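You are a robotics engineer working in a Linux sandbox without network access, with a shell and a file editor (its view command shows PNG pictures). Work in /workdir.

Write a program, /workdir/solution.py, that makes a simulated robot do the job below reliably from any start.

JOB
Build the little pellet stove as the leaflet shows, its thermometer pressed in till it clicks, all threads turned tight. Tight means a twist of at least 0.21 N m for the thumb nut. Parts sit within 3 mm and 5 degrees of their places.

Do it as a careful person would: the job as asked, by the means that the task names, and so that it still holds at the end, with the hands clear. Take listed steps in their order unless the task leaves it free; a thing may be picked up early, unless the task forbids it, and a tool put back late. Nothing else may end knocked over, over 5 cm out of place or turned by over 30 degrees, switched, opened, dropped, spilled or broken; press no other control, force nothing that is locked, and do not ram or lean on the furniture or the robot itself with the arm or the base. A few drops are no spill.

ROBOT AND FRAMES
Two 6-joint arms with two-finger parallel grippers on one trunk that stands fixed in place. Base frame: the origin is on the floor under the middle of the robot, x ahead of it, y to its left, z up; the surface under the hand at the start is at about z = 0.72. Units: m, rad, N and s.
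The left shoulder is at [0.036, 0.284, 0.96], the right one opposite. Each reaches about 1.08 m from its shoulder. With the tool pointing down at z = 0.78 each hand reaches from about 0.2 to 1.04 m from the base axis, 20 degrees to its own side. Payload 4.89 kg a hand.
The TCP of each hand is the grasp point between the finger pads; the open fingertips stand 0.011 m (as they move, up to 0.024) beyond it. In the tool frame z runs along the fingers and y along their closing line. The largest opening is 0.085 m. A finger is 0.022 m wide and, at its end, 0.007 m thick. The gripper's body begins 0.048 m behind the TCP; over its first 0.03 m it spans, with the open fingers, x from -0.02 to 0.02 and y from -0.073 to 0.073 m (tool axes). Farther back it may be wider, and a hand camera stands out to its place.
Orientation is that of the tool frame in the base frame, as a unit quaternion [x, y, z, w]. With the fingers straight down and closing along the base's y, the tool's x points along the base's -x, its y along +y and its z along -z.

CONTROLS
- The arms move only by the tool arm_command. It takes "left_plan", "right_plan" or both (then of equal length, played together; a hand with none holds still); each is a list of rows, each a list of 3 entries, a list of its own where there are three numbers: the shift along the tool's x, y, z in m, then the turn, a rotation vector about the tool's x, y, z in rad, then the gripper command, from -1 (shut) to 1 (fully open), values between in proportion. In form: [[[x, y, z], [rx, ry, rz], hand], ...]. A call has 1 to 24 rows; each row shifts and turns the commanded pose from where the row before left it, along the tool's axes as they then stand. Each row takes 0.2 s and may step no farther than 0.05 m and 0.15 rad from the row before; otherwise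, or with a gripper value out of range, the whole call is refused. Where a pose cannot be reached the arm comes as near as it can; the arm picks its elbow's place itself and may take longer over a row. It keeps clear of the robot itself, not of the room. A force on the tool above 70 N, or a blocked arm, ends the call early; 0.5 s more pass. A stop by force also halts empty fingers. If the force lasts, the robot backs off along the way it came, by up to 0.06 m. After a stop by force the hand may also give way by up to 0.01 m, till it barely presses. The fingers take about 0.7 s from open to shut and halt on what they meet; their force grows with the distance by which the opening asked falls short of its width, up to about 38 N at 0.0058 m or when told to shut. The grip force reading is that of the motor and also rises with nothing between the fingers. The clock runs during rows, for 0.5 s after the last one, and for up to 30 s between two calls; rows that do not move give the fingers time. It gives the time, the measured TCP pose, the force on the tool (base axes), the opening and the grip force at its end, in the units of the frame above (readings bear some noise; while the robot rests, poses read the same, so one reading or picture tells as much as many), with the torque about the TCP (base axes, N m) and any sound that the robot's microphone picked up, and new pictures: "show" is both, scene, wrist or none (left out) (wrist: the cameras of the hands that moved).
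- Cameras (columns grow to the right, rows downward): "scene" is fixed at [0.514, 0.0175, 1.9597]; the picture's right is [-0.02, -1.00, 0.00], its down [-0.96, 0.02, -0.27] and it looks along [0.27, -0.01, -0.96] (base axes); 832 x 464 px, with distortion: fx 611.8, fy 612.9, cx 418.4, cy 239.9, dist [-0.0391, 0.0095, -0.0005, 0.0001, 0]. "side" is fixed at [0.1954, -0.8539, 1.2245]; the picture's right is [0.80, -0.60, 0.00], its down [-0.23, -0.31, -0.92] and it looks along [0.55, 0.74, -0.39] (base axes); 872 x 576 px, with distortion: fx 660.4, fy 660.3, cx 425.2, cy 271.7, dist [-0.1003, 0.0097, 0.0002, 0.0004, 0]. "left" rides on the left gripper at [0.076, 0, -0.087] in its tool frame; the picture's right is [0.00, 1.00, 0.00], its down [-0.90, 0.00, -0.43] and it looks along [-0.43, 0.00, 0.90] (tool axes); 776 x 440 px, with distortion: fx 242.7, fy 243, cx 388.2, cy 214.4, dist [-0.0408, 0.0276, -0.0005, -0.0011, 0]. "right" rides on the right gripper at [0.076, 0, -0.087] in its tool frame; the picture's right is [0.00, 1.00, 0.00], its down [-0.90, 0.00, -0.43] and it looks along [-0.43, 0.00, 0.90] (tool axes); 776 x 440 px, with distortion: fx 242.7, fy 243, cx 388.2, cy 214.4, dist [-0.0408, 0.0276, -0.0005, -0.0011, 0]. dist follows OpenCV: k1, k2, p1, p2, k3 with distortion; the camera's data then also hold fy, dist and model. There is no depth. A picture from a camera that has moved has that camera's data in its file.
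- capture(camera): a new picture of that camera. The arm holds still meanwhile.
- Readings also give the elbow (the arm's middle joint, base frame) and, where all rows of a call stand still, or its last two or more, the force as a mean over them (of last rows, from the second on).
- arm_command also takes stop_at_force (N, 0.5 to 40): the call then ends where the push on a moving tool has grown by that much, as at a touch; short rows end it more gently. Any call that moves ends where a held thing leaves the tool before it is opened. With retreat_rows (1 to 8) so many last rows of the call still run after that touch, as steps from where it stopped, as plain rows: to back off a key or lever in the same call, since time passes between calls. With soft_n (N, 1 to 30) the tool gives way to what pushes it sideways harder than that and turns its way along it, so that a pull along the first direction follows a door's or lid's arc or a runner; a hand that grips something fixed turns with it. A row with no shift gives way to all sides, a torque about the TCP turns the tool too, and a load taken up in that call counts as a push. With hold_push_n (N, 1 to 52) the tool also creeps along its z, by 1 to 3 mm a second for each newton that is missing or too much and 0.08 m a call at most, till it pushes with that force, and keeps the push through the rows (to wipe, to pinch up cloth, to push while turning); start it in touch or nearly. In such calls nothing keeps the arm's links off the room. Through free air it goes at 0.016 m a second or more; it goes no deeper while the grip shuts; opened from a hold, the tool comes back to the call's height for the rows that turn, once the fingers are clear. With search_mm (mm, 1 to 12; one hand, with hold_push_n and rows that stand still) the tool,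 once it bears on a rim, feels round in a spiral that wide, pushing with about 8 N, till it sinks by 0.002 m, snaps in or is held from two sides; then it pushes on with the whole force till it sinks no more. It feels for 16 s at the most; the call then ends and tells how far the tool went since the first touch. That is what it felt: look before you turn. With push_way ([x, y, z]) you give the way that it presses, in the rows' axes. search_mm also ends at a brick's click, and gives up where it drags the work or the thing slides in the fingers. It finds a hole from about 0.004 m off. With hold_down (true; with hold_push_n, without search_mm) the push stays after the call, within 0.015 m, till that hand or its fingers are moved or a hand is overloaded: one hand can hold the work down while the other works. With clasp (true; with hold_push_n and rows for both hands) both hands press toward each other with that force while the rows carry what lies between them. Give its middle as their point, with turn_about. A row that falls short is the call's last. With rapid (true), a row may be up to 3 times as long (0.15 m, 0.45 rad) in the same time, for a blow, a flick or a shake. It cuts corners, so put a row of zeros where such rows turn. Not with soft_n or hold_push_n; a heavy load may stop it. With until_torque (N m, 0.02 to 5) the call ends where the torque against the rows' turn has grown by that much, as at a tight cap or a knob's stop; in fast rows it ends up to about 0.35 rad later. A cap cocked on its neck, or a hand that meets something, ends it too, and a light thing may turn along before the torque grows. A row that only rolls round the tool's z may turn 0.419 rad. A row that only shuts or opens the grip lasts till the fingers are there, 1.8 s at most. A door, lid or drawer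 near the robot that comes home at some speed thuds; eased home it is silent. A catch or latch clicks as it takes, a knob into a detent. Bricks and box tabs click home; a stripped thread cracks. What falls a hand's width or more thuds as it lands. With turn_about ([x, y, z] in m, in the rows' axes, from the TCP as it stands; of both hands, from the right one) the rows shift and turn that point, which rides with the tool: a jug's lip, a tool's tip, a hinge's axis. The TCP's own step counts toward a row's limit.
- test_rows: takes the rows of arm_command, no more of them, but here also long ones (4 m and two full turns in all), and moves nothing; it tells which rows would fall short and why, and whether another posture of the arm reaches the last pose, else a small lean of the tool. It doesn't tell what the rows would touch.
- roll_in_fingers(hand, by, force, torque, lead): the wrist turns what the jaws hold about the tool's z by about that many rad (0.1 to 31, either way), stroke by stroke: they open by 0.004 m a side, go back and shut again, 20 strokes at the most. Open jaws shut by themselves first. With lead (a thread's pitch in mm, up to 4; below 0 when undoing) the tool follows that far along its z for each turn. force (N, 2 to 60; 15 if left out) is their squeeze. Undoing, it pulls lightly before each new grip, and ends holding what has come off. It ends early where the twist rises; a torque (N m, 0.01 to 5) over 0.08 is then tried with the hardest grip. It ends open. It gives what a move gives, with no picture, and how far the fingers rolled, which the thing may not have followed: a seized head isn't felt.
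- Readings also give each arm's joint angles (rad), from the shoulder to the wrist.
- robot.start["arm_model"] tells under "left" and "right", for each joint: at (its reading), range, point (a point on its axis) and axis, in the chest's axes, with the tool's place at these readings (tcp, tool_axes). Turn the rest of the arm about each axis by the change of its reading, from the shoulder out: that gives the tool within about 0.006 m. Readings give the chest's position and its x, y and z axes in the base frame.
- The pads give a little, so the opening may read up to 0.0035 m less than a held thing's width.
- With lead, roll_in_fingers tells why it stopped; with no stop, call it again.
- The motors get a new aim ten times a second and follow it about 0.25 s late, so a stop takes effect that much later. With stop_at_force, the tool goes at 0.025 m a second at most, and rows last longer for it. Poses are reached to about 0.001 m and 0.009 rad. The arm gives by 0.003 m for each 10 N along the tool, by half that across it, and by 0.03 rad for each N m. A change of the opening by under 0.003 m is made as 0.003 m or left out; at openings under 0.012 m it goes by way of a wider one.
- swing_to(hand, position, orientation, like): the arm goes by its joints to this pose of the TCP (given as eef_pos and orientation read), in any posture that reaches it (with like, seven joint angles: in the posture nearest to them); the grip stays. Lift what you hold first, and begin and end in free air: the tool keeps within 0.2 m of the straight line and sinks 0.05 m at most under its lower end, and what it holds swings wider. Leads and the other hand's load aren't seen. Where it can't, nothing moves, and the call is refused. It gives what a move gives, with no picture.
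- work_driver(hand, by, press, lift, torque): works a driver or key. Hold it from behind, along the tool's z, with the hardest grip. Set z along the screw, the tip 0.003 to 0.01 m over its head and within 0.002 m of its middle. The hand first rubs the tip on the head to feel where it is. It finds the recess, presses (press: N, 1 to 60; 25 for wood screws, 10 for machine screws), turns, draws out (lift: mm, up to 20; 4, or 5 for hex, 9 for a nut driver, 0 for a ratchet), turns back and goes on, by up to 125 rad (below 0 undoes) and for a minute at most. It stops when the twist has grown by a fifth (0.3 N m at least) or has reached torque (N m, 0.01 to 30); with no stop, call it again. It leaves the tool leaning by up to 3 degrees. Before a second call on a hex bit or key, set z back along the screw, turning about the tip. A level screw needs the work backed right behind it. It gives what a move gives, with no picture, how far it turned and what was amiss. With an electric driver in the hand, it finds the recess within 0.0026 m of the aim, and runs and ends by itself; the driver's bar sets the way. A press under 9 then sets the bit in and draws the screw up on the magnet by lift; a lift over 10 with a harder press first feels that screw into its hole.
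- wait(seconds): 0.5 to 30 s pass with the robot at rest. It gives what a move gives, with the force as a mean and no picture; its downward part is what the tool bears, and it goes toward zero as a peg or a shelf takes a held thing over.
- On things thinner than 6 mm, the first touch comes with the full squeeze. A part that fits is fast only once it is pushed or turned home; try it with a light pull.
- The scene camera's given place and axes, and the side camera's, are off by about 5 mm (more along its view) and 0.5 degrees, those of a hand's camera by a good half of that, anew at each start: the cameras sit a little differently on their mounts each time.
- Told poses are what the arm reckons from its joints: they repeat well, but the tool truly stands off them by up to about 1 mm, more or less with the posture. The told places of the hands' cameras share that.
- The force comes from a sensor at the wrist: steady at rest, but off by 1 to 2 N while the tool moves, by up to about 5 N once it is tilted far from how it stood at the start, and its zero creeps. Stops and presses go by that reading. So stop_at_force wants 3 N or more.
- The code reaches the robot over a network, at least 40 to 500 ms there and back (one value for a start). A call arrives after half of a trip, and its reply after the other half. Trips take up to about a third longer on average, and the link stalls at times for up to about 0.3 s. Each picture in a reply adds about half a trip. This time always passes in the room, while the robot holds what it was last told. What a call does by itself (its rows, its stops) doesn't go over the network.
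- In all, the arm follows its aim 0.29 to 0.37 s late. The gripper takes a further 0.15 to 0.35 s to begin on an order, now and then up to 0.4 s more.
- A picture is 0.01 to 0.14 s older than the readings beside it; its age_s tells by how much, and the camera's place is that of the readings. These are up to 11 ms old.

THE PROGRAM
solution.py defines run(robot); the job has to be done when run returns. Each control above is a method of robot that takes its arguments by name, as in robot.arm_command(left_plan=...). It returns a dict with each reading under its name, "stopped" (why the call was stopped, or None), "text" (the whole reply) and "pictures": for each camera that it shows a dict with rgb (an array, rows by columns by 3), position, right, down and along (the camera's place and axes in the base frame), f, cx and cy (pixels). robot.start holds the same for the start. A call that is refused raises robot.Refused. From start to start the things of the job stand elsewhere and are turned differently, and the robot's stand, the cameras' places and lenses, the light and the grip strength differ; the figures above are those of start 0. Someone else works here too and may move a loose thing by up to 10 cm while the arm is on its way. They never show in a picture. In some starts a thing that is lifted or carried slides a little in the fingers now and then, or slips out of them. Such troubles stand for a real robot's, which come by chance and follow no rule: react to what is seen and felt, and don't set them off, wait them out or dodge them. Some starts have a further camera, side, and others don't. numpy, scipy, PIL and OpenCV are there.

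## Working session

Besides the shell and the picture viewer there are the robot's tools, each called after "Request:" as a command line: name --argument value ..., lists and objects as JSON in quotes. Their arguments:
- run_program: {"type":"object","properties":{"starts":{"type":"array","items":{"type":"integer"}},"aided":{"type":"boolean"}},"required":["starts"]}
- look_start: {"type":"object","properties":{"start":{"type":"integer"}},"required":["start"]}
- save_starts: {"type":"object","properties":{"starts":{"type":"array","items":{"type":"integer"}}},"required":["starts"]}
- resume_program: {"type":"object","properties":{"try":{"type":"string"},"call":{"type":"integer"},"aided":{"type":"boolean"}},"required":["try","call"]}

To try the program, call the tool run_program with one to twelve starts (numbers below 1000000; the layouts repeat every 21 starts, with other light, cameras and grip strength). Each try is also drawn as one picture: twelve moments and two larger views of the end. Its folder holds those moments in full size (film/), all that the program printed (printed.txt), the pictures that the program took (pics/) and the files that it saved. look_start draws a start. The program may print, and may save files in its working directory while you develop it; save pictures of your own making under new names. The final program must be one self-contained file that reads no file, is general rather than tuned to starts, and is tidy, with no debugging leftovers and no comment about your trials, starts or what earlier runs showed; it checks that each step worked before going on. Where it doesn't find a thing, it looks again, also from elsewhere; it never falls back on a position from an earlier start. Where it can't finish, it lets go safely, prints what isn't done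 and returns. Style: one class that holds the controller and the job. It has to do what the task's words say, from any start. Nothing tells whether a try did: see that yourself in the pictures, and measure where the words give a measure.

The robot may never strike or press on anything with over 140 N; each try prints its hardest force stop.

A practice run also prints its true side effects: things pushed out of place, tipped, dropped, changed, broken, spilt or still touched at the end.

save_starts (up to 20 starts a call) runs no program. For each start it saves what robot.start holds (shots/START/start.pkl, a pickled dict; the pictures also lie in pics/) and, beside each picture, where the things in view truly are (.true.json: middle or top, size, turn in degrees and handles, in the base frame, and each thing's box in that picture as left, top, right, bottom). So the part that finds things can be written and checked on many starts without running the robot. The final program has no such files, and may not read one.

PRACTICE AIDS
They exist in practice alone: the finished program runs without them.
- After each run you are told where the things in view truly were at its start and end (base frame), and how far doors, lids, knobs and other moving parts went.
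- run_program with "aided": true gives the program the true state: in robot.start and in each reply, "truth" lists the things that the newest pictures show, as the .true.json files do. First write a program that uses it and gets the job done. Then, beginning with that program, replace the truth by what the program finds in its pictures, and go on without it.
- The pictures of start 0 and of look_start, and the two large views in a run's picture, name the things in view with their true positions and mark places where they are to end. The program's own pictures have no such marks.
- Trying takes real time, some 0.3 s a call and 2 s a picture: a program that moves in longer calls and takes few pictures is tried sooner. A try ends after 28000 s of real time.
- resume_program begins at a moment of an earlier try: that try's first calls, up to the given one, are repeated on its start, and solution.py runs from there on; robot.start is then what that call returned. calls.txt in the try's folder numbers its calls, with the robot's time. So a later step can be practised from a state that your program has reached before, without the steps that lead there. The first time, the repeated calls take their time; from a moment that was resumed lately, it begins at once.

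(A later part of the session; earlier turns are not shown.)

```bash
cd /workdir; cat src/c_arm.py src/c_steps.py
```

```text
# ---------------------------------------------------------------- the arms

SIDES = {'left': 1, 'right': -1}
UPPER_ARM, FOREARM, WRIST_ASIDE, WRIST_AHEAD, TOOL_LENGTH = 0.425, 0.392, 0.134, 0.1, 0.2421
WIDEST = 0.085
DOWN = frame(turn=Y * np.pi)
LENS = np.array([0.076, 0, -0.087])
HAND_BALLS = np.array([(0.084, 0, -0.1, 0.026), (0.05, 0, -0.118, 0.02), (0, 0, -0.11, 0.044), (0, 0, -0.15, 0.048),
                       (0, 0, -0.195, 0.054), (0, 0, -0.242, 0.062), (0, 0, -0.27, 0.056)])


def shoulder(hand):
    return np.array([0.06, 0.42 * SIDES[hand], 0.96])


def bearing(hand, point):
    """The direction and the distance of a point from the arm's first axis."""
    way = point[:2] - shoulder(hand)[:2]
    return np.arctan2(way[1], way[0]), size(way)


def posture(hand, pose):
    """How the arm stands with its tool in this pose, and how awkward that is; None if it can't get there."""
    x, y, z = pose[:3, :3].T
    wrist = pose[:3, 3] - TOOL_LENGTH * z
    heading, radius = bearing(hand, wrist)
    if radius < 0.22:
        return None
    swing = heading + SIDES[hand] * np.arcsin(WRIST_ASIDE / radius)
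    out, aside = np.array([np.cos(swing), np.sin(swing), 0]), np.array([-np.sin(swing), np.cos(swing), 0])
    ahead = unit(Z * (z @ out) - out * z[2])
    cuff = wrist - WRIST_AHEAD * ahead + SIDES[hand] * WRIST_ASIDE * aside
    far, high = (cuff - shoulder(hand)) @ out, cuff[2] - shoulder(hand)[2]
    bend = (far ** 2 + high ** 2 - UPPER_ARM ** 2 - FOREARM ** 2) / (2 * UPPER_ARM * FOREARM)
    roll = np.arctan2(-y @ ahead, -x @ ahead)
    if not -0.93 < bend < 0.98 or abs(roll) > 2.95 or abs(z @ aside) > 0.88:
        return None
    elbow = np.arccos(bend)
    lift = np.arctan2(far, high) - np.arctan2(FOREARM * np.sin(elbow), UPPER_ARM + FOREARM * bend)
    return Record(knee=shoulder(hand) + UPPER_ARM * (out * np.sin(lift) + Z * np.cos(lift)), cuff=cuff, wrist=wrist,
                  ahead=ahead, inward=-SIDES[hand] * aside, roll=roll, elbow=elbow,
                  strain=0.05 * abs(roll) + max(0, abs(roll) - 2.6) + 1.5 * max(0, 0.55 - elbow))


def arm_balls(hand, pose):
    """Balls (x, y, z, radius) that cover the arm and the hand's camera; None if the pose is out of reach."""
    arm = posture(hand, pose)
    if arm is None:
        return None
    links = ((shoulder(hand) + 0.138 * arm.inward, arm.knee + 0.138 * arm.inward, 7, 0.075),
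             (arm.knee, arm.cuff, 8, 0.06), (arm.cuff - 0.012 * arm.inward, arm.cuff + 0.134 * arm.inward, 4, 0.06),
             (arm.wrist - 0.125 * arm.ahead, arm.wrist - 0.05 * arm.ahead, 2, 0.06))
    return np.vstack([np.c_[np.linspace(a, b, count), np.full(count, radius)] for a, b, count, radius in links]
                     + [np.c_[carry(pose, HAND_BALLS[:, :3]), HAND_BALLS[:, 3]]])


def drawn_in(hand, pose):
    """The pose itself, or the nearest one toward the arm's first axis that the arm reaches."""
    way = unit((shoulder(hand) - pose[:3, 3]) * (1, 1, 0))
    for step in np.arange(0, min(0.3, bearing(hand, pose[:3, 3])[1] - 0.7), 0.005):
        if posture(hand, shifted(pose, way * step)):
            return shifted(pose, way * step)
    return pose


def line(a, b):
    """Poses along the straight way from a to b."""
    count = int(max(size(a[:3, 3] - b[:3, 3]) / 0.015, angle_between(a, b) / 0.1)) + 2
    return [between(a, b, share) for share in np.linspace(0, 1, count)]


def arc(hand, a, b, laps, bulge):
    """Poses from a to b round the arm's first axis, bulging aside; the tool turns about the upright, so its load stays level."""
    yaw = yaw_of(b @ inverse(a)) + 2 * np.pi * laps
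    tilt = turn_of(inverse(frame(turn=Z * yaw) @ a) @ b)
    ends = np.array([bearing(hand, pose[:3, 3]) for pose in (a, b)])
    poses = []
    for share in np.linspace(0, 1, int(max((apart(a, b) + size(bulge)) / 0.02, np.hypot(yaw, size(tilt)) / 0.1)) + 2):
        heading, radius = ends[0] + (ends[1] - ends[0]) * share
        pose = frame(turn=Z * yaw * share) @ a @ frame(turn=tilt * share)
        pose[:2, 3] = shoulder(hand)[:2] + radius * direction(heading) + bulge * np.sin(np.pi * share)
        poses.append(pose)
    return poses


def relief(scenery, margin):
    """A function that tells how high these things stand within the margin round any points."""
    def cells(points):
        return tuple(np.rint(points[..., axis] / 0.005 + 300).astype(int).clip(0, 599) for axis in (0, 1))

    heights = np.full((600, 600), TABLE, np.float32)
    for shape, pose in scenery:
        points = carry(pose, np.vstack([shape.points, facing_surface(shape, pose, pose[:3, 3] + 9 * Z)[0]]))
        np.maximum.at(heights, cells(points), points[:, 2])
    heights = cv2.dilate(heights, cv2.getStructuringElement(cv2.MORPH_ELLIPSE, (2 * round(margin / 0.005) + 1,) * 2))
    return lambda points: heights[cells(points)]


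def rows_along(poses, step, grip):
    """Rows that lead along the poses in steps of this length at most, easing in and out."""
    spans = [max(size(a[:3, 3] - b[:3, 3]) / step, angle_between(a, b) / min(0.14, 0.02 + 3 * step), 1e-9)
             for a, b in zip(poses, poses[1:])]
    count = int(sum(spans)) + 3
    weights = np.cumsum([0] + [min(k + 1, count - k, 3) for k in range(count)])
    places = np.interp(weights / weights[-1] * sum(spans), np.cumsum([0] + spans), np.arange(len(poses)))
    stops = [between(poses[k], poses[k + 1], place - k)
             for place, k in zip(places, np.minimum(places.astype(int), len(spans) - 1))]
    moves = [inverse(a) @ b for a, b in zip(stops, stops[1:])]
    return [[move[:3, 3].tolist(), turn_of(move).tolist(), grip] for move in moves]


def fingertip(opening):
    """How far the fingertips stand beyond the TCP."""
    return np.sqrt(0.0575 ** 2 - (opening / 2 - 0.0057) ** 2) - 0.033


@cache
def gripper(opening):
    """The gripper's model in the tool's frame."""
    pad, tip = opening / 2 / MM, fingertip(opening) / MM
    finger = np.array([(0, 0), (7, 0), (17, -28), (33, -50), (0, -50)]) + (pad, tip)
    links = [(pad + 14, tip - 42), (pad + 34, tip - 48), (70, -78), (45, -92), (4, -78), (pad, tip - 46)]
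    return model([tube(44, (-250, -80), BLACK), box((-20, 20), (-40, 40), (-80, -48), BLACK),
                  *mirrored(lambda s: [prism(np.multiply(outline, (s, 1)), 0, -half, half, BLACK)
                                       for outline, half in ((finger, 11.5), (links, 20))])], 8)


def hold(point, across, width, beyond, floor=-999, cost=0.0, up=Z, leans=(0, 60), skews=(0,), room=2.0):
    """A way to take a part (mm, degrees).

    The pads close along across, meet it at the point and reach so far beyond, but not below the floor. The hand comes
    from up, or leans from there about that line. Round a plate's edge the fingers may stand askew, and the plate then
    turns to them. They need so much room to other things.
    """
    pose = frame(np.array(point) * MM)
    pose[:3, :3] = np.c_[np.cross(across, up), across, up]
    return Record(pose=pose, width=width * MM, beyond=beyond * MM, floor=floor * MM, cost=cost, room=room * MM,
                  leans=[np.radians(lean) for lean in np.arange(-172.5, 181, 7.5) if leans[0] <= abs(lean) <= leans[1]],
                  skews=np.radians(skews))


def all_round(level, *measures, **options):
    return [hold((0, 0, level), np.append(direction(heading), 0), *measures, **options)
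            for heading in np.radians(np.arange(0, 180, 15))]


HOLDS = {
    'base': [hold((-130.2, 0, 38), X, 4, 5)],
    'brick': [hold((0, 0, 17), Y, 50, 5, 11)],
    'guard': [hold((0, y, 44), X, 3, 8, cost=abs(y) / 400) for y in (0, -25, 25, -50, 50, -70, 70)],
    'grate': mirrored(lambda s: [hold((s * 26.5, 0, 28), X, 3, 8), hold((0, s * 63.5, 28), Y, 3, 8, cost=0.15)]),
    'hood': [hold((12, 0, 124), Y, 17.4, 9), hold((12, 0, 124), X, 70, 9, cost=0.3)],
    'nut': all_round(10, 28, 6, 3, leans=(0, 15)) + all_round(14, 28, 6, 1.5, leans=(20, 60)),
    'thermometer': all_round(31, 34, 5, 21),
    'front': [hold((-14.5, 0, 84), Y, 49, 9)],
    'hopper': all_round(45, 56, 10),
    'lid': all_round(20, 19, 6),
    'chimney': all_round(85, 46, 12),
    'cowl': all_round(30, 54, 7)}
SKEWS = 12, -12, 19, -19, 26, -26, 33, -33
FALLEN_HOLDS = {
    'brick': mirrored(lambda s: [hold((0, s * 17, 11), Z, 22, 6, up=s * Y, leans=(0, 30))]),
    'guard': [*(hold((0, y, 26), Z, 52, 1.1, cost=abs(y) / 400, up=X, leans=(0, 0), room=0.2) for y in (0, -35, 35, -70, 70)),
              *(hold((0, y, 46), X, 3, 6, cost=abs(y) / 400, leans=(0, 15), skews=SKEWS) for y in (0, -40, 40))],
    'grate': mirrored(lambda s: [hold((0, s * 42, 18), X, 55.4, 6, cost=0.3, leans=(0, 180)),
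                                 hold((0, s * 42, 17.7), Z, 35.4, 6, cost=0.4, up=s * Y, leans=(30, 90))]),
    'nut': all_round(9.5, 28, 7, leans=(75, 105)) + all_round(1, 28, 6, leans=(120, 150)),
    'thermometer': all_round(31, 34, 7, leans=(65, 105)) + all_round(22, 34, 8, leans=(120, 150)),
    'front': [hold((-14.5, 0, 84), Y, 49, 11, leans=(65, 90)),
              *(hold((0, y, 94), X, 3, 6, leans=(0, 30), skews=SKEWS) for y in (-40, 40))],
    'hopper': all_round(34, 56, 9, leans=(75, 105)) + all_round(22, 56, 9, leans=(120, 150)),
    'lid': all_round(9.4, 55.6, 6, leans=(60, 150)),
    'chimney': all_round(50, 46, 9, leans=(60, 120), cost=0.1),
    'cowl': all_round(30, 54, 7, leans=(65, 105)) + all_round(-1, 36.8, 6, leans=(110, 150))}
STEEPEST = 1.08


@cache
def grasps(name, fallen):
    """The grasps of a part, each with the tool's pose in the part's frame as the fingers go in and once they have shut."""
    found = []
    for way, flip in product(HOLDS[name] + FALLEN_HOLDS.get(name, []) * fallen, (0, np.pi)):
        for lean in way.leans:
            pads = way.pose @ frame(turn=Z * flip) @ frame(turn=Y * lean) @ DOWN
            for beyond in np.arange(way.beyond, -0.004, -0.001):
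                reach = frame(Z * (beyond - fingertip(way.width)))
                points = carry(pads @ reach, gripper(way.width + 0.005).points)
                if points[:, 2].min() > way.floor and distance(SHAPES[name], points).min() > 0.001:
                    found += [Record(pose=pads @ frame(turn=X * skew) @ reach, held=pads @ reach, width=way.width,
                                     skew=abs(skew), room=way.room, cost=way.cost + 3.5 * abs(skew)) for skew in way.skews]
                    break
    return found


# ---------------------------------------------------------------- the leaflet

def seat(name, place, depth, on='base', above=None, narrows=None, drop=0, catch=0, push=10, snug=(0, 0, 0)):
    """A step of the leaflet, in mm and N.

    The part has its place on the base, goes in so deep into what it sits on, and is past all rims below the height
    narrows. It is let go short of its place where the fingers have no room (drop), or where it meets a thread or a clip
    (catch). It takes this push at most. Some parts are set snug against one side, and a plate leans on that side.
    """
    return Record(name=name, place=frame(np.array(place) * MM), depth=depth * MM, on=on, push=push, snug=np.array(snug),
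                  above=(above or depth + 25) * MM, narrows=(narrows or depth - 3) * MM, drop=drop * MM,
                  short=(drop + catch) * MM, lean=frame(turn=0.04 * np.cross(Z, snug) * (name in PLATE_PLACES)),
                  most_lean=0.0 if name == 'nut' else STEEPEST)


STEPS = [seat('brick', (-37.05, 76.2, 30), 14, drop=3, snug=Y), seat('brick', (-37.05, -76.2, 30), 14, drop=3, snug=-Y),
         seat('brick', (-37.05, 25.5, 30), 22, narrows=11, drop=10, snug=Y), seat('brick', (-37.05, -25, 30), 22, narrows=11, drop=10),
         seat('guard', (60.15, 0, 30), 14, snug=-X), seat('grate', (100.9, 0, 30), 8),
         seat('hood', (0.3, 0, 30), 26, above=85, narrows=12),
         *(seat('nut', (0, y, 85), 13, 'hood', catch=7.5) for y in (140, -140)),
         seat('thermometer', (-29, -46, 114.5), 22.5, 'hood', catch=7.5, push=18),
         seat('front', (-141.2, 0, 30), 26),
         seat('hopper', (101, 0, 118), 12, 'hood'), seat('lid', (101, 0, 167.3), 8, 'hopper'),
         seat('chimney', (-91, 0, 130), 14.5, 'hood', push=25), seat('cowl', (-91, 0, 218), 12, 'chimney')]
STOW_THERMOMETER = seat('thermometer', (0, 0, 11.5), 20.5, 'stand')
PLACES = {'base': np.eye(4), 'stand': np.eye(4), **{step.name: step.place for step in STEPS}}
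BULKY = 'hood', 'front'  # in the hand, these hide the stove from its camera
NUT_TORQUE, NUT_PITCH = 0.3, 1.25
BACK, LIFT, RELEASE = 0.07, 0.025, 0.009
```

```bash
cd /workdir; cat src/c_vision.py
```

```text
# ---------------------------------------------------------------- pictures

def camera_pose(view):
    """Where the camera stood: its told place with the correction found for its mount."""
    return view.told @ view.mount.fix


def project(view, points):
    """The pixels of points that are given in the camera's frame."""
    x, y = (points[:, :2] / np.maximum(points[:, 2:], 1e-3)).T
    k1, k2, p1, p2, k3 = view.dist
    r2 = np.minimum(x * x + y * y, view.widest)
    gain = 1 + r2 * (k1 + r2 * (k2 + r2 * k3))
    return np.c_[x * gain + 2 * p1 * x * y + p2 * (r2 + 2 * x * x),
                 y * gain + 2 * p2 * x * y + p1 * (r2 + 2 * y * y)] * view.focal + view.centre


def make_view(picture, mount, hands):
    """A picture with its camera's data, and the hands (model, pose) that may hide things in it."""
    u, _, vt = np.linalg.svd(np.array([picture['right'], picture['down'], picture['along']], float).T)
    told = frame(picture['position'])
    told[:3, :3] = u @ vt
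    image = cv2.GaussianBlur(np.asarray(picture['rgb'], np.float32), (0, 0), 0.7)
    focal = np.array([picture['f'], picture.get('fy', picture['f'])])
    centre = np.array([picture['cx'], picture['cy']])
    return Record(image=image + 12, told=told, mount=mount, hands=hands, focal=focal, centre=centre, grey=None,
                  dist=np.array(picture.get('dist', np.zeros(5)), float), widest=1.2 * np.sum((centre / focal) ** 2))


def sample(image, pixels):
    """The picture's values at these pixels, an array of any shape by two."""
    listed = pixels.reshape(len(pixels), -1, 2).astype(np.float32)
    values = cv2.remap(image, listed, None, cv2.INTER_LINEAR, borderMode=cv2.BORDER_REPLICATE)
    return values.reshape(*pixels.shape[:-1], -1)


def shades(view, points):
    """The logarithms of the picture's colours at these points (base frame), an array of any shape by three."""
    pixels = project(view, carry(inverse(camera_pose(view)), points.reshape(-1, 3)))
    return np.log(sample(view.image, pixels.reshape(*points.shape[:-1], 2)))


def commonest(shade):
    """The middle of the densest cluster among these shades."""
    spots = np.c_[shade[:, [0, 2]] - shade[:, 1:2], shade.mean(1) / 5]
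    near = size(spots[:, None] - spots[None]) < 0.045
    return np.median(shade[near[near.sum(1).argmax()]], 0)


def likeness(view, shade, paint, upward):
    """How much these shades look like a paint (0 to 1) on a face whose normal points so far upward."""
    red, green, blue = np.moveaxis(shade - view.grey, -1, 0)
    colour = np.stack([red - green, blue - green, (red + green + blue) / 3 + 0.35 * (upward < 0.5)], -1)
    return np.exp(-0.5 * np.mean(((colour - COLOURS[paint, :3]) / COLOURS[paint, 3:]) ** 2, -1))


def in_sight(view, points, others=(), border=4):
    """Which points (base frame) lie in the picture, hidden neither by a hand nor by the other things."""
    camera = camera_pose(view)
    local = carry(inverse(camera), points)
    pixels = project(view, local)
    rows, columns = view.image.shape[:2]
    seen = (local[:, 2] > 0.03) & np.all((pixels > border) & (pixels < (columns - border, rows - border)), 1)
    for shape, pose in (*view.hands, *others):
        if seen.any():
            eye = carry(inverse(pose), camera[:3, 3])
            rays = carry(inverse(pose), points[seen]) - eye
            seen[seen] = trace(shape, eye, unit(rays))[0] > size(rays) - 0.002
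    return seen


def facing_edges(shape, pose, eye):
    """The model's edge points that show from the eye, with their tangents and the directions across them.

    Each also has the sign of the contrast expected across it (0: unknown), a weight that is low for bare steel, which
    mirrors what is round it, and tells whether the paint changes there.
    """
    eye = carry(inverse(pose), eye)
    points, tangents = outline_points(shape, eye)
    reach = size(points - eye)
    across = np.cross(unit(points - eye), tangents)
    slant = size(across)
    across = unit(across)
    (d0, n0, p0), (d1, n1, p1) = (trace(shape, eye, unit(points + across * side - eye)) for side in (-2e-4, 2e-4))
    nearer = np.minimum(d0, d1)
    bold = (p0 != p1) | np.isinf(d0 + d1)
    shows = bold | (abs(d0.clip(0, 9) - d1.clip(0, 9)) > 0.004) | (np.sum(n0 * n1, 1) < 0.9)
    keep = (nearer - reach < 0.003) & (reach - nearer < 0.0045) & (slant > 0.25) & shows
    tones = [np.where(np.isfinite(d), TONES[p] + 0.5 * (n @ pose[2, :3] - 1), 0.0)
             for d, n, p in ((d0, n0, p0), (d1, n1, p1))]
    contrast = np.nan_to_num(tones[1] - tones[0])
    weight = np.where(((p0 == STEEL) | np.isinf(d0)) & ((p1 == STEEL) | np.isinf(d1)), 0.3, 1.0)
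    return [values[keep] for values in (points, tangents, across, np.sign(contrast) * (abs(contrast) > 0.3), weight, bold)]


def facing_surface(shape, pose, eye, count=400):
    """Points spread over the side of the model that shows from the eye, with their paints and how they face up."""
    eye = carry(inverse(pose), eye)
    rays = unit(np.random.default_rng(0).uniform(shape.low, shape.high, (count, 3)) - eye)
    depths, normals, paints = trace(shape, eye, rays)
    hit = np.isfinite(depths)
    return eye + rays[hit] * depths[hit, None], paints[hit], normals[hit] @ pose[2, :3]


def visible_edges(view, shape, pose, others=()):
    """Those facing edges that lie in the view and that nothing hides."""
    *facing, _ = facing_edges(shape, pose, camera_pose(view)[:3, 3])
    seen = in_sight(view, carry(pose, facing[0]), others)
    points, tangents, across, sign, weight = (values[seen] for values in facing)
    return Record(view=view, points=points, tangents=tangents, across=across, sign=sign, weight=weight,
                  part=seen.sum() / max(1, len(seen)))


def edge_pixels(edges, pose, camera=None):
    """Where the edge points fall in their view, and the unit normals of the edges there."""
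    local = inverse(camera_pose(edges.view) if camera is None else camera) @ pose
    pixels, ahead, aside = (project(edges.view, carry(local, edges.points + 1e-4 * way))
                            for way in (0, edges.tangents, edges.across))
    normals = unit(ahead - pixels)[:, ::-1] * (1, -1)
    return pixels, normals * np.sign(np.sum(normals * (aside - pixels), 1))[:, None]


def edge_profiles(edges, pixels, normals, reach):
    """How strongly the picture shows the expected edge at each half pixel along each normal."""
    steps = np.arange(-reach - 1, reach + 1.1, 0.5)
    lines = pixels[:, None] + steps[:, None] * normals[:, None]
    along = normals[:, None, ::-1] * (1, -1)
    values = sum(sample(edges.view.image, lines + k * along) for k in (-1.5, 0, 1.5)) / 3
    level = cv2.blur(values, (21, 1), borderType=cv2.BORDER_REFLECT)
    slope = (values[:, 2:] - values[:, :-2]) / level[:, 1:-1]
    grey = slope.mean(2)
    colour = (size(slope - grey[..., None]) - 0.012).clip(0)
    grey = np.where(edges.sign[:, None] == 0, abs(grey), (grey * edges.sign[:, None]).clip(0))
    return steps[1:-1], np.hypot(grey, colour)


def match_edges(edges, pose, reach):
    """For each edge point the pixel of the best edge near it, its normal, how clear it is (0 to 1) and the profile."""
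    pixels, normals = edge_pixels(edges, pose)
    steps, strength = edge_profiles(edges, pixels, normals, reach)
    before, middle, after = strength[:, :-2], strength[:, 1:-1], strength[:, 2:]
    clear = np.where((middle >= before) & (middle > after), middle ** 2 / (middle ** 2 + FAINT ** 2), 0)
    best = np.argmax(clear * middle ** 0.25 * np.exp(-0.7 * (steps[1:-1] / reach) ** 2), 1)
    before, middle, after, clear = (v[np.arange(len(best)), best] for v in (before, middle, after, clear))
    offset = steps[1:-1][best] + (0.25 * (before - after) / np.minimum(before - 2 * middle + after, -1e-9)).clip(-1, 1)
    return pixels + normals * offset[:, None], normals, clear, strength


def best_jump(strength, slopes, spread, reach):
    """The step that brings most edge points onto edges, found by breeding ever finer trial steps from the best ones."""
    widths = np.linalg.cholesky(np.linalg.inv(slopes.T @ slopes / len(slopes) * (3 / reach) ** 2 + np.diag(spread ** -2.0)))
    random = np.random.default_rng(0)
    few = random.permutation(len(slopes))[:400]
    merit, slopes = (strength / (strength + 4 * FAINT))[few], slopes[few]
    trials = np.zeros((1, len(spread)))
    for count, scale, keep in ((2000, 1.5, 40), (1000, 0.6, 25), (700, 0.35, 12), (400, 0.2, 1)):
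        changes = random.normal(size=(count, len(spread))) * random.uniform(0, scale, (count, 1)) @ widths.T
        trials = np.vstack([trials, np.resize(trials, changes.shape) + changes])
        places = np.rint(2 * (trials @ slopes.T + reach)).astype(int).clip(0, merit.shape[1] - 1)
        scores = merit[np.arange(len(few)), places].mean(1) - 0.003 * np.sum((trials / spread) ** 2, 1)
        trials = trials[np.argsort(-scores)[:keep]]
    return trials[0]


def fit(views, shape, pose, slack, others=(), reaches=(5, 2.5, 1.5), calibrate=False, pivot=None):
    """Moves the model till its edges lie on those of the pictures.

    slack is how far it may shift and turn along the axes of pivot (left out: level axes at its own origin). With
    calibrate the cameras' mounts are corrected too. Gives the pose and the share of the edge points that were found.
    """
    pivot = frame(pose[:3, 3], Z * yaw_of(pose)) if pivot is None else pivot
    mounts = list({id(v.mount): v.mount for v in views}.values()) if calibrate else []
    spread = np.concatenate([slack] + [m.slack for m in mounts])
    free = np.flatnonzero(spread)
    start, state, share = inverse(pivot) @ pose, np.zeros(len(spread)), 0.0
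    for k, mount in enumerate(mounts, 1):
        state[6 * k:6 * k + 6] = *mount.fix[:3, 3], *turn_of(mount.fix)

    def apply(values):
        for k, mount in enumerate(mounts, 1):
            mount.fix = frame(*values[6 * k:6 * k + 6].reshape(2, 3))
        return pivot @ frame(values[:3], values[3:6]) @ start

    def misses(values):
        moved = apply(values)
        return np.concatenate([np.sum((project(e.view, carry(inverse(camera_pose(e.view)) @ moved, e.points))
                                       - found) * normals, 1) for e, (found, normals, *_) in zip(all_edges, matches)])

    for reach in reaches:
        all_edges = [e for e in (visible_edges(v, shape, pose, others) for v in views) if len(e.points) > 5]
        if not all_edges:
            return pose, 0.0
        matches = [match_edges(e, pose, reach) for e in all_edges]
        weight = np.concatenate([e.weight for e in all_edges])
        clear = np.concatenate([m[2] for m in matches]) * weight / weight.mean()
        miss = misses(state)
        slopes = np.array([(misses(state + 1e-5 * np.eye(len(state))[k]) - miss) / 1e-5 for k in free]).T
        step, trust = np.zeros(len(free)), min(1.0, 40 * len(matches) / len(miss))
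        if reach > 3.5:
            step = best_jump(np.vstack([m[3] for m in matches]), slopes, spread[free], reach)
        else:
            for _ in range(6):
                weights = trust * clear / (1 + ((miss + slopes @ step) / (0.35 * reach)) ** 2) ** 2
                step = -np.linalg.solve((slopes.T * weights) @ slopes + np.diag(spread[free] ** -2.0),
                                        (slopes.T * weights) @ miss + state[free] / spread[free] ** 2)
        state[free] += step
        pose = apply(state)
        share = float(np.mean(clear * (abs(miss + slopes @ step) < 1.0)))
    return pose, share


def colour_match(views, shape, pose, others=()):
    """How well the model's paints agree with the pictures (0 to 1)."""
    likes = [[]]
    for view in views:
        points, paints, upward = facing_surface(shape, pose, camera_pose(view)[:3, 3])
        points = carry(pose, points)
        likes.append(likeness(view, shades(view, points), paints, upward)[in_sight(view, points, others)])
    likes = np.concatenate(likes)
    return likes.sum() / max(1, len(likes))


def read_needle(view, pose):
    """The thermometer's pose, turned about its stem so that it has the needle where the picture shows it."""
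    angles = np.radians(np.arange(360))
    spokes = np.insert(direction(angles).T[:, None] * np.linspace(0.004, 0.01, 7)[:, None], 2, 0.037, 2)
    shade = shades(view, carry(pose, spokes))
    redness = (0.5 * shade[..., 0] - shade[..., 1]).mean(1)
    redness = sum(np.roll(redness, k) * (7 - abs(k)) for k in range(-6, 7)) / 49
    if redness.max() - np.median(redness) < 0.04:
        return pose
    return pose @ frame(turn=Z * (angles[redness.argmax()] - NEEDLE))


def propose(view, shape, rest, angles, area, half):
    """Poses of a model that lies on the table as rest says, turned by one of the angles: the likeliest first.

    The search covers half[0] by half[1] to either side of the pose area. The picture is laid flat at the heights of
    the model's points, and each of them votes with the edge or the colour that it finds there.
    """
    radius = size(carry(rest, shape.points)[:, :2]).max()
    cell = max(0.0025, radius / 30)
    rim = int(radius / cell) + 2
    xs, ys = (np.arange(-int(h / cell) - rim, int(h / cell) + rim + 1) * cell for h in half)
    ground = carry(area, np.stack(np.meshgrid(xs, ys, 0.0, indexing='ij'), -1)[:, :, 0])
    inner = ground[rim:-rim, rim:-rim]
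    eye = camera_pose(view)[:3, 3]

    @cache
    def layer(level):
        points = ground + Z * level
        coarse = in_sight(view, points[::4, ::4].reshape(-1, 3)).reshape(points[::4, ::4].shape[:2])
        shade = shades(view, points)
        slopes = [cv2.Sobel(shade, cv2.CV_32F, dx, 1 - dx) / 8 for dx in (0, 1)]
        return shade, slopes, coarse.repeat(4, 0).repeat(4, 1)[:len(xs), :len(ys)]

    @cache
    def edge_cue(level, sector):
        _, (along_x, along_y), seen = layer(level)
        cos, sin = np.cos(sector * np.pi / 12), np.sin(sector * np.pi / 12)
        strength = (size(along_y * cos - along_x * sin) - 1.5 * size(along_x * cos + along_y * sin)).clip(0)
        return np.where(seen, strength / (strength + 0.06), 0.15).astype(np.float32)

    @cache
    def paint_cue(level, paint, upward):
        shade, _, seen = layer(level)
        return np.where(seen, likeness(view, shade, paint, upward), 0.3).astype(np.float32)

    def votes(points, cue, *keys):
        total = np.zeros(inner.shape[:2], np.float32)
        chosen = np.linspace(0, len(points) - 1, min(60, len(points))).astype(int)
        for k in chosen:
            row, column = np.rint(points[k, :2] / cell).astype(int) + rim
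            level = round(points[k, 2] / 2 / cell) * 2 * cell
            total += cue(level, *(key[k] for key in keys))[row:row + len(total), column:column + total.shape[1]]
        return total / max(1, len(chosen))

    scores = []
    for angle in angles:
        lying = frame(turn=Z * angle) @ rest
        points, tangents, *_, bold = facing_edges(shape, area @ lying, eye)
        tangents = tangents @ lying[:3, :3].T
        level = bold & (abs(tangents[:, 2]) < 0.4)
        sectors = np.rint(np.arctan2(tangents[level, 1], tangents[level, 0]) * 12 / np.pi).astype(int) % 12
        surface, paints, upward = facing_surface(shape, area @ lying, eye)
        scores.append(votes(carry(lying, points[level]), edge_cue, sectors)
                      * votes(carry(lying, surface), paint_cue, paints, upward > 0.5))
    best, turns = np.max(scores, 0), np.argmax(scores, 0)
    while best.max() > 0.1:
        row, column = np.unravel_index(best.argmax(), best.shape)
        yield area @ frame((xs[row + rim], ys[column + rim], 0), Z * angles[turns[row, column]]) @ rest
        best[size(inner - inner[row, column]) < 0.02] = 0
```

```bash
cd /workdir; cat src/d_control.py
```

```text
# ---------------------------------------------------------------- the robot at work

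FAST, CARRYING, NEAR, FEELING, CREEPING = 0.045, 0.03, 0.012, 0.003, 0.001  # lengths of a row
STILL = [0, 0, 0]
SENSOR_BACK = 0.14  # about this point behind the TCP the moment reads with the least noise


class StoveBuilder:
    """The controller and the job. One hand works at a time; a setback in a step is raised as a RuntimeError."""

    def __init__(self, robot):
        self.robot = robot
        self.hand = 'left'
        self.load = self.in_hand = self.held_width = self.turn = self.errand = None
        self.opening = dict.fromkeys(SIDES, WIDEST)
        self.mounts = {camera: Record(fix=np.eye(4), slack=np.repeat((shift, turn), 3)) for camera, shift, turn
                       in (('left', 0.003, 0.005), ('right', 0.003, 0.005), ('scene', 0.006, 0.009))}
        self.things, self.done = [], []
        self.table = self.base = self.home = None
        self.note(robot.start)
        self.middle = (self.tools['left'][:3, 3] + self.tools['right'][:3, 3]) / 2
        self.rests = {hand: self.rest_pose(hand, bearing(hand, self.tools[hand][:3, 3])[0]) for hand in SIDES}

    # ------------------------------------------------------------ moving

    @property
    def tool(self):
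        return self.tools[self.hand]

    def note(self, reply):
        """Keeps the readings of a reply."""
        self.reply = reply
        self.tools = {hand: frame(reply[f'{hand}_eef_pos'], Rotation.from_quat(reply[f'{hand}_orientation']).as_rotvec())
                      for hand in SIDES}
        self.width = reply[f'{self.hand}_gripper_width']
        self.force = np.array(reply[f'{self.hand}_contact_force'])
        self.moment = reply[f'{self.hand}_moment'] + np.cross(SENSOR_BACK * self.tool[:3, 2], self.force)
        if self.load:
            self.load.pose = self.tool @ self.in_hand

    def grip_command(self):
        return 2 * self.opening[self.hand] / WIDEST - 1

    def play(self, rows, **options):
        """Plays rows on the working hand. Tells why it was stopped, if it was."""
        for first in range(0, len(rows), 24):
            self.note(self.robot.arm_command(**{f'{self.hand}_plan': rows[first:first + 24]}, **options))
            if self.load and (self.width < self.held_width - 0.0025 or 'left the tool' in self.reply['text']):
                lost, self.load = self.load, None
                lost.known = False
                raise RuntimeError(f'the {lost.name} slipped out of the fingers')
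            if self.reply['stopped']:
                return self.reply['stopped']
        return None

    def stand(self, rows=2, **options):
        return self.play([[STILL, STILL, self.grip_command()]] * rows, **options)

    def move(self, goal, step=NEAR, **options):
        """Goes straight to the goal. Tells why it was stopped, if it was."""
        return self.play(rows_along([self.tool, goal], step, self.grip_command()), **options)

    def nudge(self, *shifts, turn=STILL):
        """Makes these small steps (base axes), and then stands still for a steady reading."""
        rows = [[(shift @ self.tool[:3, :3]).tolist(), list(turn), self.grip_command()] for shift in shifts]
        self.play(rows + [[STILL, STILL, self.grip_command()]] * 3)

    def settle(self, goal):
        """Brings the load to the goal as nearly as the arm's steps of a millimetre allow."""
        if self.move(goal @ inverse(self.in_hand), 0.005, stop_at_force=6):
            return
        for _ in range(2):
            shift = np.round((goal - self.load.pose)[:3, 3] / 0.00105) * MM * (1, 1, 0)
            turn = turn_of(inverse(self.tool) @ goal @ inverse(self.in_hand))
            turn *= abs(turn) > 0.006
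            if shift.any() or turn.any():
                self.nudge(shift, turn=turn.tolist())
        LOG('    miss', POSE(inverse(goal) @ self.load.pose)) #D

    def set_fingers(self, opening):
        self.opening[self.hand] = min(WIDEST, opening)
        self.stand(1)

    def release(self, opening):
        self.load = None
        self.set_fingers(opening)

    def clearance(self, hand, poses, opening, load=None, in_hand=None, without=()):
        """The least gap between the arm, with its load, and all else in these poses; -1 if one is out of reach."""
        points = gripper(round(opening, 3)).points
        if load:
            points = np.vstack([points, carry(in_hand, load.shape.points[::2])])
        arms = [arm_balls(hand, pose) for pose in poses]
        if any(arm is None for arm in arms):
            return -1.0
        balls = np.vstack(arms + [np.c_[carry(pose, points), np.zeros(len(points))] for pose in poses])
        other = 'left' if hand == 'right' else 'right'
        idle = np.vstack([arm_balls(other, self.rests[other]), (*self.rests[other][:3, 3], 0.075), (0, 0, 0.9, 0.17)])
        outer = np.vstack([arm[9:] for arm in arms] + [(*pose[:3, 3], 0.075) for pose in poses])
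        gap = np.min(size(outer[:, None, :3] - idle[:, :3]) - outer[:, 3:] - idle[:, 3])
        for shape, pose in self.scenery(load, *without) + self.room():
            local = carry(inverse(pose), balls[:, :3])
            near = np.max(np.maximum(shape.low - local, local - shape.high), 1) < balls[:, 3] + 0.04
            if near.any():
                gap = min(gap, np.min(distance(shape, local[near]) - balls[near, 3]))
        return min(gap, 0.04)

    def route(self, goal):
        """Poses along a clear way to the goal. An empty hand keeps well up; a load stays low and off other things."""
        hand, opening, start = self.hand, max(self.width, self.opening[self.hand]), self.tool
        gap = partial(self.clearance, hand, opening=opening, load=self.load, in_hand=self.in_hand)
        needs = [min(0.01, gap([end])) - 0.003 for end in (start, goal)]
        if apart(start, goal) < 0.04 and angle_between(start, goal) < 0.4 and gap(line(start, goal)) > min(needs):
            return line(start, goal)
        rims = HAND_BALLS[:, None, :3] + HAND_BALLS[:, None, 3:] * np.array([X, -X, Y, -Y, Z])
        carried = carry(self.in_hand, self.load.shape.points) if self.load else np.zeros((1, 3))
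        hanging = np.vstack([carried, gripper(round(opening, 3)).points[::2], *rims])
        floor, slope = (TABLE, 1.5) if self.load else (TABLE + 0.11, 0.5)
        ground = relief(self.scenery(self.load), 0.02 if self.load else 0.035)

        def way(laps, spare, bulge):
            poses = np.array([drawn_in(hand, shifted(pose, Z * (max(start[2, 3], goal[2, 3]) - pose[2, 3])))
                              for pose in arc(hand, start, goal, laps, bulge)])
            places = poses[:, :3, 3]
            offsets = hanging @ poses[:, :3, :3].transpose(0, 2, 1)
            under = ground(places[:, None] + offsets).clip(floor)
            levels = np.max(under + spare - offsets[..., 2], 1)
            levels[[0, -1]] = np.maximum(levels[[0, -1]], (start[2, 3], goal[2, 3]))
            gone = np.cumsum(size(np.diff(places, axis=0, prepend=places[:1])))
            levels = cv2.dilate(levels, np.ones(3)).ravel()
            places[:, 2] = np.max(levels - slope * abs(gone[:, None] - gone), 1)
            risk = places[:, 2] - TABLE + 0.1 * (under[:, :len(carried)].max(1) > floor + 0.005)
            if self.load:
                risk += np.any(abs(carry(inverse(self.table), places)[:, :2]) > np.subtract(TABLE_HALF, 0.05), 1)
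            return np.diff(gone) @ (0.05 + risk[1:]), poses

        bulges = [np.zeros(2)] + [length * direction(k * np.pi / 4) for length in (0.07, 0.15, 0.25) for k in range(8)]
        for spare, laps in product((0.02, 0.07, 0.14), (0, 1, -1)):
            if not all(posture(hand, drawn_in(hand, shifted(pose, Z * (0.95 - pose[2, 3]))))
                       for pose in arc(hand, start, goal, laps, bulges[0])[2:-2:2]):
                continue
            ways = (way(laps, spare, bulge) for bulge in bulges)
            for _, poses in sorted(ways, key=lambda way: way[0]) if self.load else ways:
                across = [drawn_in(hand, pose) for pose in poses]
                up, down = line(start, across[0]), line(across[-1], goal)
                if gap(up) > needs[0] and gap(down) > needs[1] and all(
                        gap(half) > min(0.012, gap(half[:1]) - 0.003)
                        for half in (across[:len(across) // 2], across[:len(across) // 2 - 1:-1])):
                    return up + across + down
        raise RuntimeError('there is no clear way')

    def travel(self, goal):
        if self.play(rows_along(self.route(goal), CARRYING if self.load else FAST, self.grip_command())):
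            raise RuntimeError('the arm was stopped on its way')
        if size((goal - self.tool)[:3, 3]) > 0.02 or angle_between(goal, self.tool) > 0.15:
            raise RuntimeError('the arm did not get where it was sent')

    @staticmethod
    def rest_pose(hand, heading):
        return flat(*shoulder(hand)[:2], heading, 1.08) @ frame(X * 0.29, Z * 0.45 * SIDES[hand]) @ DOWN

    def rest(self):
        """Takes the working hand out of the way."""
        self.opening[self.hand] = WIDEST if self.width > 0.06 else self.opening[self.hand]
        if size(self.tool[:3, 3] - self.rests[self.hand][:3, 3]) > 0.02:
            self.travel(self.rests[self.hand])

    def use(self, hand):
        if hand != self.hand:
            self.rest()
            self.hand = hand
            self.note(self.reply)

    # ------------------------------------------------------------ looking

    def view_of(self, camera, picture):
        hands = [camera] if camera in SIDES else SIDES
        view = make_view(picture, self.mounts[camera], [
            (gripper(round(min(WIDEST, self.reply[f'{hand}_gripper_width']), 3)), self.tools[hand]) for hand in hands])
        area, half = (flat(*self.middle[:2]), (0.3, 0.3)) if self.table is None else (self.table, TABLE_HALF)
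        eye = camera_pose(view)
        rays = np.c_[np.random.default_rng(0).uniform(-1, 1, (1200, 2)) * view.centre / view.focal, np.ones(1200)] @ eye[:3, :3].T
        ground = eye[:3, 3] + rays * (TABLE - eye[2, 3]) / rays[:, 2:]
        ground = ground[in_sight(view, ground)]
        bare = np.all(abs(carry(inverse(area), ground)[:, :2]) < half, 1) & in_sight(view, ground, self.scenery() + self.room())
        view.grey = commonest(shades(view, ground[bare] if bare.sum() > 20 else ground))
        SNAP(self, camera, view) #D
        return view

    def look(self):
        """A picture of the working hand's camera, taken at rest."""
        self.stand(show='wrist')
        return self.view_of(self.hand, self.reply['pictures'][self.hand])

    def overview(self):
        self.rest()
        return self.view_of('scene', self.robot.capture(camera='scene')['pictures']['scene'])

    def scenery(self, *without):
        """The models and poses of the known things, which may hide others."""
        return [(t.shape, t.pose) for t in self.things if t.known and not among(t, without)]

    def room(self):
        return [] if self.table is None else [(ROOM, self.table)]
```

```bash
cd /workdir; cat src/e_find.py
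```

```text
    def hands_for(self, point):
        return sorted(SIDES, key=lambda hand: bearing(hand, point)[1] - 0.1 * (hand == self.hand))

    def look_at(self, point, reach, hands=None, roll=0.0):
        """Brings a hand's camera to this distance from the point and takes a picture; None if no hand can."""
        hands = hands or self.hands_for(point)
        for lean, hand, turn in product(np.radians(np.arange(0, 61, 15)), hands, (0, 0.5, -0.5)):
            heading = bearing(hand, point)[0] + 0.15 * SIDES[hand] + turn
            pose = frame(turn=Z * heading) @ frame(turn=Y * -lean) @ frame(turn=Z * roll) @ DOWN
            pose[:3, 3] = point - pose[:3, :3] @ (LENS + reach * np.array([-0.17, 0, 0.985]))
            if self.clearance(hand, [pose], WIDEST) > 0.025:
                self.use(hand)
                self.opening[hand] = WIDEST
                self.travel(pose)
                return self.look()
        return None

    def look_across(self, tool):
        """A picture of what lies under this pose of the tool with the hand turned well aside, if there is room for that."""
        for lift, roll in product((0.02, 0.06, 0.11), (1.4, 0.9)):
            poses = [shifted(tool @ frame(turn=Z * roll * side), Z * lift) for side in (1, -1)]
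            poses = [pose for pose in poses if self.clearance(self.hand, [pose], self.opening[self.hand]) > 0.015]
            if poses:
                self.travel(min(poses, key=lambda pose: posture(self.hand, pose).strain))
                return [self.look()]
        return []

    def rate(self, thing, views, pose, freely=False):
        """Fits a loose thing to the views from this pose on, at its height and tilt or else freely.

        Gives the pose and how surely the thing is there (0 to 1).
        """
        spins = thing.name in ROUND and lean_of(pose) < 0.3
        sways = thing.name in PLATE_PLACES and not has_fallen(pose)
        slack, pivot, others = (0.01, 0.01, 0.0003, 0, 0.05 * sways, 0 if spins else 0.06), None, self.scenery(thing)
        if freely:
            slack, pivot = (0.008, 0.008, 0.008, 0.15, 0.15, 0 if spins else 0.1), frame(middle_of(thing.shape, pose))
        elif has_fallen(pose):
            slack, pivot = (0.01, 0.01, 0.0003, 0, 0, 0 if spins else 0.15), frame(middle_of(thing.shape, pose))
        found, share = fit(views, thing.shape, pose, slack, others, (14, 8) * freely + (10, 5, 2.5, 1.5)[freely:], pivot=pivot)
        shown = max(visible_edges(view, thing.shape, found, others).part for view in views)
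        sureness = share * colour_match(views, thing.shape, found, others) * min(1.0, shown / 0.35)
        if thing.name == 'thermometer' and views[-1].mount is not self.mounts['scene'] and not has_fallen(pose):
            found = read_needle(views[-1], found)
        return found if freely else shifted(found, Z * (pose[2, 3] - found[2, 3])), sureness

    def is_vacant(self, thing, pose):
        """Whether no other known thing is where this one would be. Only what stands on the table needs the room above."""
        if has_fallen(pose) or tilt_of(pose) > 0.1 or not on_table(thing.shape, pose):
            middle = middle_of(thing.shape, pose)
            core = middle + 0.8 * (carry(pose, thing.shape.points[::3]) - middle)
            return all(np.mean(distance(shape, carry(inverse(place), core)) < -0.001) < 0.2
                       for shape, place in self.scenery(thing) + self.room())
        own = footprint(thing.shape, [pose], 0)
        others = [footprint(shape, [place], 0) for shape, place in self.scenery(thing) if on_table(shape, place)]
        return all(overlap(own, other) < 0.3 * min(cv2.contourArea(own), cv2.contourArea(other)) for other in others)

    def proposals(self, thing, view, rest, area, half, swing=np.pi):
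        """Vacant poses in an area of the view for a thing that lies as rest says, turned by swing at most."""
        sides = LIKE_SIDES.get(thing.name, 1) if lean_of(rest) < 0.3 else 1
        pitch = 0.2 if thing.name in ROUND else 0.07
        steps = round(min(swing, np.pi / sides) / pitch) if sides < 24 else 0
        proposed = propose(view, thing.shape, rest, np.arange(-steps, steps + 1) * pitch, area, half)
        return (pose for pose in islice(proposed, 60) if self.is_vacant(thing, pose))

    def find(self, thing, view, area, half, rests=(np.eye(4),), swing=np.pi, guesses=(), enough=0.4):
        """Searches an area of the view for a thing, turned by swing at most. Tells whether it is there."""
        poses = list(guesses)
        for rest in rests:
            poses += islice(self.proposals(thing, view, rest, area, half, swing), 3)
        if rests and swing == np.pi and thing.name in ('base', 'hood', 'full rack'):
            poses += [pose @ frame(turn=Z * np.pi) for pose in poses[:3]]
        rated = [self.rate(thing, [view], pose) for pose in poses]
        pose, sureness = max((r for r in rated if self.is_vacant(thing, r[0])), key=lambda r: r[1], default=(None, 0))
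        LOG(f'  find {thing.name} {sureness:.2f} of', np.round([r[1] for r in rated], 2), POSE(pose), TRUE(thing.name, pose)) #D
        found = sureness > enough * (0.8 if thing.name in ('base', 'hopper') else 1)
        if found:
            thing.pose, thing.known = pose, True
        return found

    def find_near(self, thing, view):
        """Finds a thing at or near its last place, and brings the places of its neighbours up to date."""
        area = ground_of(thing.pose)
        rests = [inverse(area) @ thing.pose]
        found = (self.find(thing, view, area, (0, 0), (), guesses=[thing.pose], enough=0.55)
                 or self.find(thing, view, area, (0.025, 0.025), rests, 0.15, enough=0.65)
                 or self.find(thing, view, area, (0.13, 0.13), rests, guesses=[thing.pose]))
        for other in self.things:
            if not among(other, (thing, self.base, self.load)) and other.known and apart(other.pose, area) < 0.2:
                pose, sureness = self.rate(other, [view], other.pose)
                other.pose = pose if sureness > 0.55 else other.pose
        return found

    def sightings(self, thing, view, area, half, heaped=True):
        """Where a lost thing may lie in an area of the view, any way up, also on other things: (pose, sureness), best first."""
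        ground = relief(self.scenery(thing), 0.005)
        grid = carry(area, [(x, y, 0) for x in np.linspace(-1, 1, 41) * half[0] for y in np.linspace(-1, 1, 41) * half[1]])
        levels, counts = np.unique(np.rint((ground(grid) - TABLE) / 0.011) * 0.011, return_counts=True)
        falls, poses = FALLS.get(thing.name, [np.eye(4)]), []
        for rest in falls:
            poses += islice(self.proposals(thing, view, rest, area, half), 2)
        for level, rest in product([levels[k] for k in np.argsort(-counts)[:5] if levels[k] and counts[k] > 25 and heaped], falls[:3]):
            poses += islice((pose for pose in self.proposals(thing, view, rest, shifted(area, Z * level), half)
                             if np.mean(abs(ground(carry(pose, thing.shape.points)) - TABLE - level) < 0.012) > 0.25), 2)
        return sorted((self.rate(thing, [view], pose) for pose in poses), key=lambda rated: -rated[1])

    def inspect(self, thing, spot):
        """Looks closely round a spot, and from three sides at what looks like the thing. Tells whether it is there."""
        reach = 0.16 + 0.7 * size(thing.shape.high - thing.shape.low)
        view = self.look_at(spot, max(0.25, reach))
        seen = view and self.sightings(thing, view, flat(*spot[:2]), (0.15, 0.15))
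        LOG('  glance', [(round(s, 2), round(np.degrees(tilt_of(p))), (middle_of(thing.shape, p) * 1e3).round()) for p, s in (seen or [])[:4]]) #D
        if not seen or seen[0][1] < 0.22:
            return False
        middle = middle_of(thing.shape, seen[0][0])
        aims = (middle + np.append(0.3 * reach * direction(bearing(self.hand, middle)[0] + turn), 0) for turn in (1.3, -1.3, np.pi))
        views = [view for aim in aims if (view := self.look_at(aim, 0.8 * reach))] or [view]
        seen = seen[:3] + self.sightings(thing, views[-1], flat(*middle[:2]), (0.04, 0.04))[:6]
        rated = []
        for pose in [pose for pose, _ in seen] + [thing.taken_at]:
            rated.append(self.rate(thing, views, pose))
            askew, sureness = self.rate(thing, views, rated[-1][0], freely=True)
            resting = TABLE - 0.003 < lowest(thing.shape, askew) and on_table(thing.shape, pose)
            if thing.name in FALLS or not resting:
                rated.append((askew, sureness - 0.08 * on_table(thing.shape, pose)))
        LOG('  inspect', [(round(s, 2), round(np.degrees(tilt_of(p))), round((lowest(thing.shape, p) - TABLE) * 1e3)) for p, s in rated]) #D
        pose, sureness = max((r for r in rated if self.is_vacant(thing, r[0])), key=lambda r: r[1], default=(None, 0))
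        LOG('  inspected', thing.name, round(sureness, 2), POSE(pose), 'tilt', None if pose is None else round(np.degrees(tilt_of(pose))), TRUE(thing.name, pose)) #D
        if sureness > 0.33:
            thing.pose, thing.known = pose, True
        return thing.known

    def search(self, thing):
        """Looks for a thing where it last was, then all over the table from above, then with the hands' cameras."""
        LOG('search', thing.name) #D
        area, half = (flat(*self.middle[:2]), (0.6, 0.6)) if self.table is None else (self.table, TABLE_HALF)
        thing.known, last = False, np.append(middle_of(thing.shape, thing.pose)[:2], TABLE + 0.02)

        def spots():
            yield last
            view = self.overview()
            seen = self.sightings(thing, view, area, half, heaped=False)
            LOG('  overview', [(round(s, 2), round(np.degrees(tilt_of(p))), (middle_of(thing.shape, p) * 1e3).round()) for p, s in seen[:6]]) #D
            yield from (middle_of(thing.shape, pose) for pose, sureness in seen if sureness > 0.2)
            grid = carry(area, [(x, y, 0.02) for x in (-0.28, -0.03, 0.22) for y in np.linspace(-0.48, 0.48, 5)])
            yield from sorted(grid, key=lambda spot: size(spot - last))

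        visited = []
        for spot in spots():
            if all(size(spot - other) > 0.06 for other in visited):
                visited.append(spot)
                if self.inspect(thing, spot):
                    return
        raise RuntimeError(f'the {thing.name} is nowhere to be seen')

    def add(self, name, pose=None):
        known, pose = pose is not None, flat(*self.middle[:2]) if pose is None else pose
        thing = Record(name=name, shape=SHAPES[name], known=known, pose=pose, taken_at=pose)
        self.things.append(thing)
        return thing

    def find_table(self, view):
        """Fits the table's outline round the base, and picks resting places for the hands that keep off the wall."""
        self.table, share = fit([view], TOP, ground_of(self.base.pose), (0.01, 0.01, 0, 0, 0, 0.01), self.scenery())
        LOG('table', POSE(inverse(self.base.pose) @ self.table), round(share, 2)) #D
        for hand in SIDES:
            poses = (self.rest_pose(hand, heading * SIDES[hand]) for heading in np.arange(-0.3, -1.2, -0.15))
            self.rests[hand] = next((p for p in poses if self.clearance(hand, [p], WIDEST) > 0.035), self.rests[hand])

    def survey(self):
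        """Finds the base, the table and all the parts."""
        self.things = []
        for hand in SIDES:
            self.use(hand)
            self.rest()
        view = self.overview()
        self.base = self.add('base')
        if not self.find(self.base, view, flat(*self.middle[:2]), (0.6, 0.6)):
            self.search(self.base)
        self.find_table(view)
        for hand in SIDES:
            self.hand = hand
            self.note(self.reply)
            self.rest()
        seen = self.base.pose
        self.find_base()
        view.mount.fix = inverse(view.told) @ self.base.pose @ inverse(seen) @ camera_pose(view)
        fit([view], self.base.shape, self.base.pose, np.zeros(6), reaches=(3, 2, 1.5), calibrate=True)
        self.find_table(view)
        view = self.overview()
        missing = []
        for name in ('hood', 'full rack', *['brick'] * 4, 'grate', 'hopper', 'nut', 'nut', 'stand', 'lid', 'thermometer',
                     'cowl', 'chimney'):
            if not self.find(self.add(name), view, self.table, TABLE_HALF):
                missing.append(self.things[-1])
        for thing in missing:
            self.search(thing)
        rack = self.named('full rack')[0]
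        rack.name, rack.shape = 'rack', SHAPES['rack']
        for name, place in PLATE_PLACES.items():
            self.add(name, rack.pose @ place)
        self.calibrate()
        self.home = self.base.pose

    def named(self, name):
        return [thing for thing in self.things if thing.name == name]

    def find_base(self, hands=None):
        """Looks at the base from near by and finds its pose. Gives the view."""
        for reach in (0.27, 0.33, 0.39):
            view = self.look_at(carry(self.base.pose, Z * self.base.shape.high[2] / 2), reach, hands)
            if view and self.find_near(self.base, view):
                return view
        raise RuntimeError('the base does not show where it should be')

    def calibrate(self):
        """Finds how the hands' cameras truly sit, from pictures of the base with each hand turned to all sides."""
        base = self.base
        for hand in self.hands_for(base.pose[:3, 3])[::-1]:
            views = [self.look_at(carry(base.pose, Z * 0.03), reach, [hand], roll)
                     for reach, roll in ((0.2, 1.9), (0.3, 0.6), (0.2, -0.6), (0.27, -1.9))]
            views = [view for view in views if view]
            if len(views) < 3:
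                continue
            mount, before, results = self.mounts[hand], self.mounts[hand].fix, []
            for depth in (0, -0.007, 0.007, -0.013, 0.013):
                mount.fix = before @ frame(Z * depth)
                pose, share = fit(views, base.shape, base.pose, (0.01, 0.01, 0, 0, 0, 0.05), self.scenery(base),
                                  (14, 10, 6, 3, 2, 1.5, 1.5), calibrate=True)
                LOG('calibrated', hand, len(views), round(share, 2), POSE(mount.fix), POSE(pose)) #D
                results.append((share, pose, mount.fix))
                if share > 0.62:
                    break
            share, pose, fix = max(results, key=lambda result: result[0])
            if share < 0.45:
                mount.fix = before
                raise RuntimeError('the pictures of the base do not agree')
            base.pose, mount.fix = pose, fix
```

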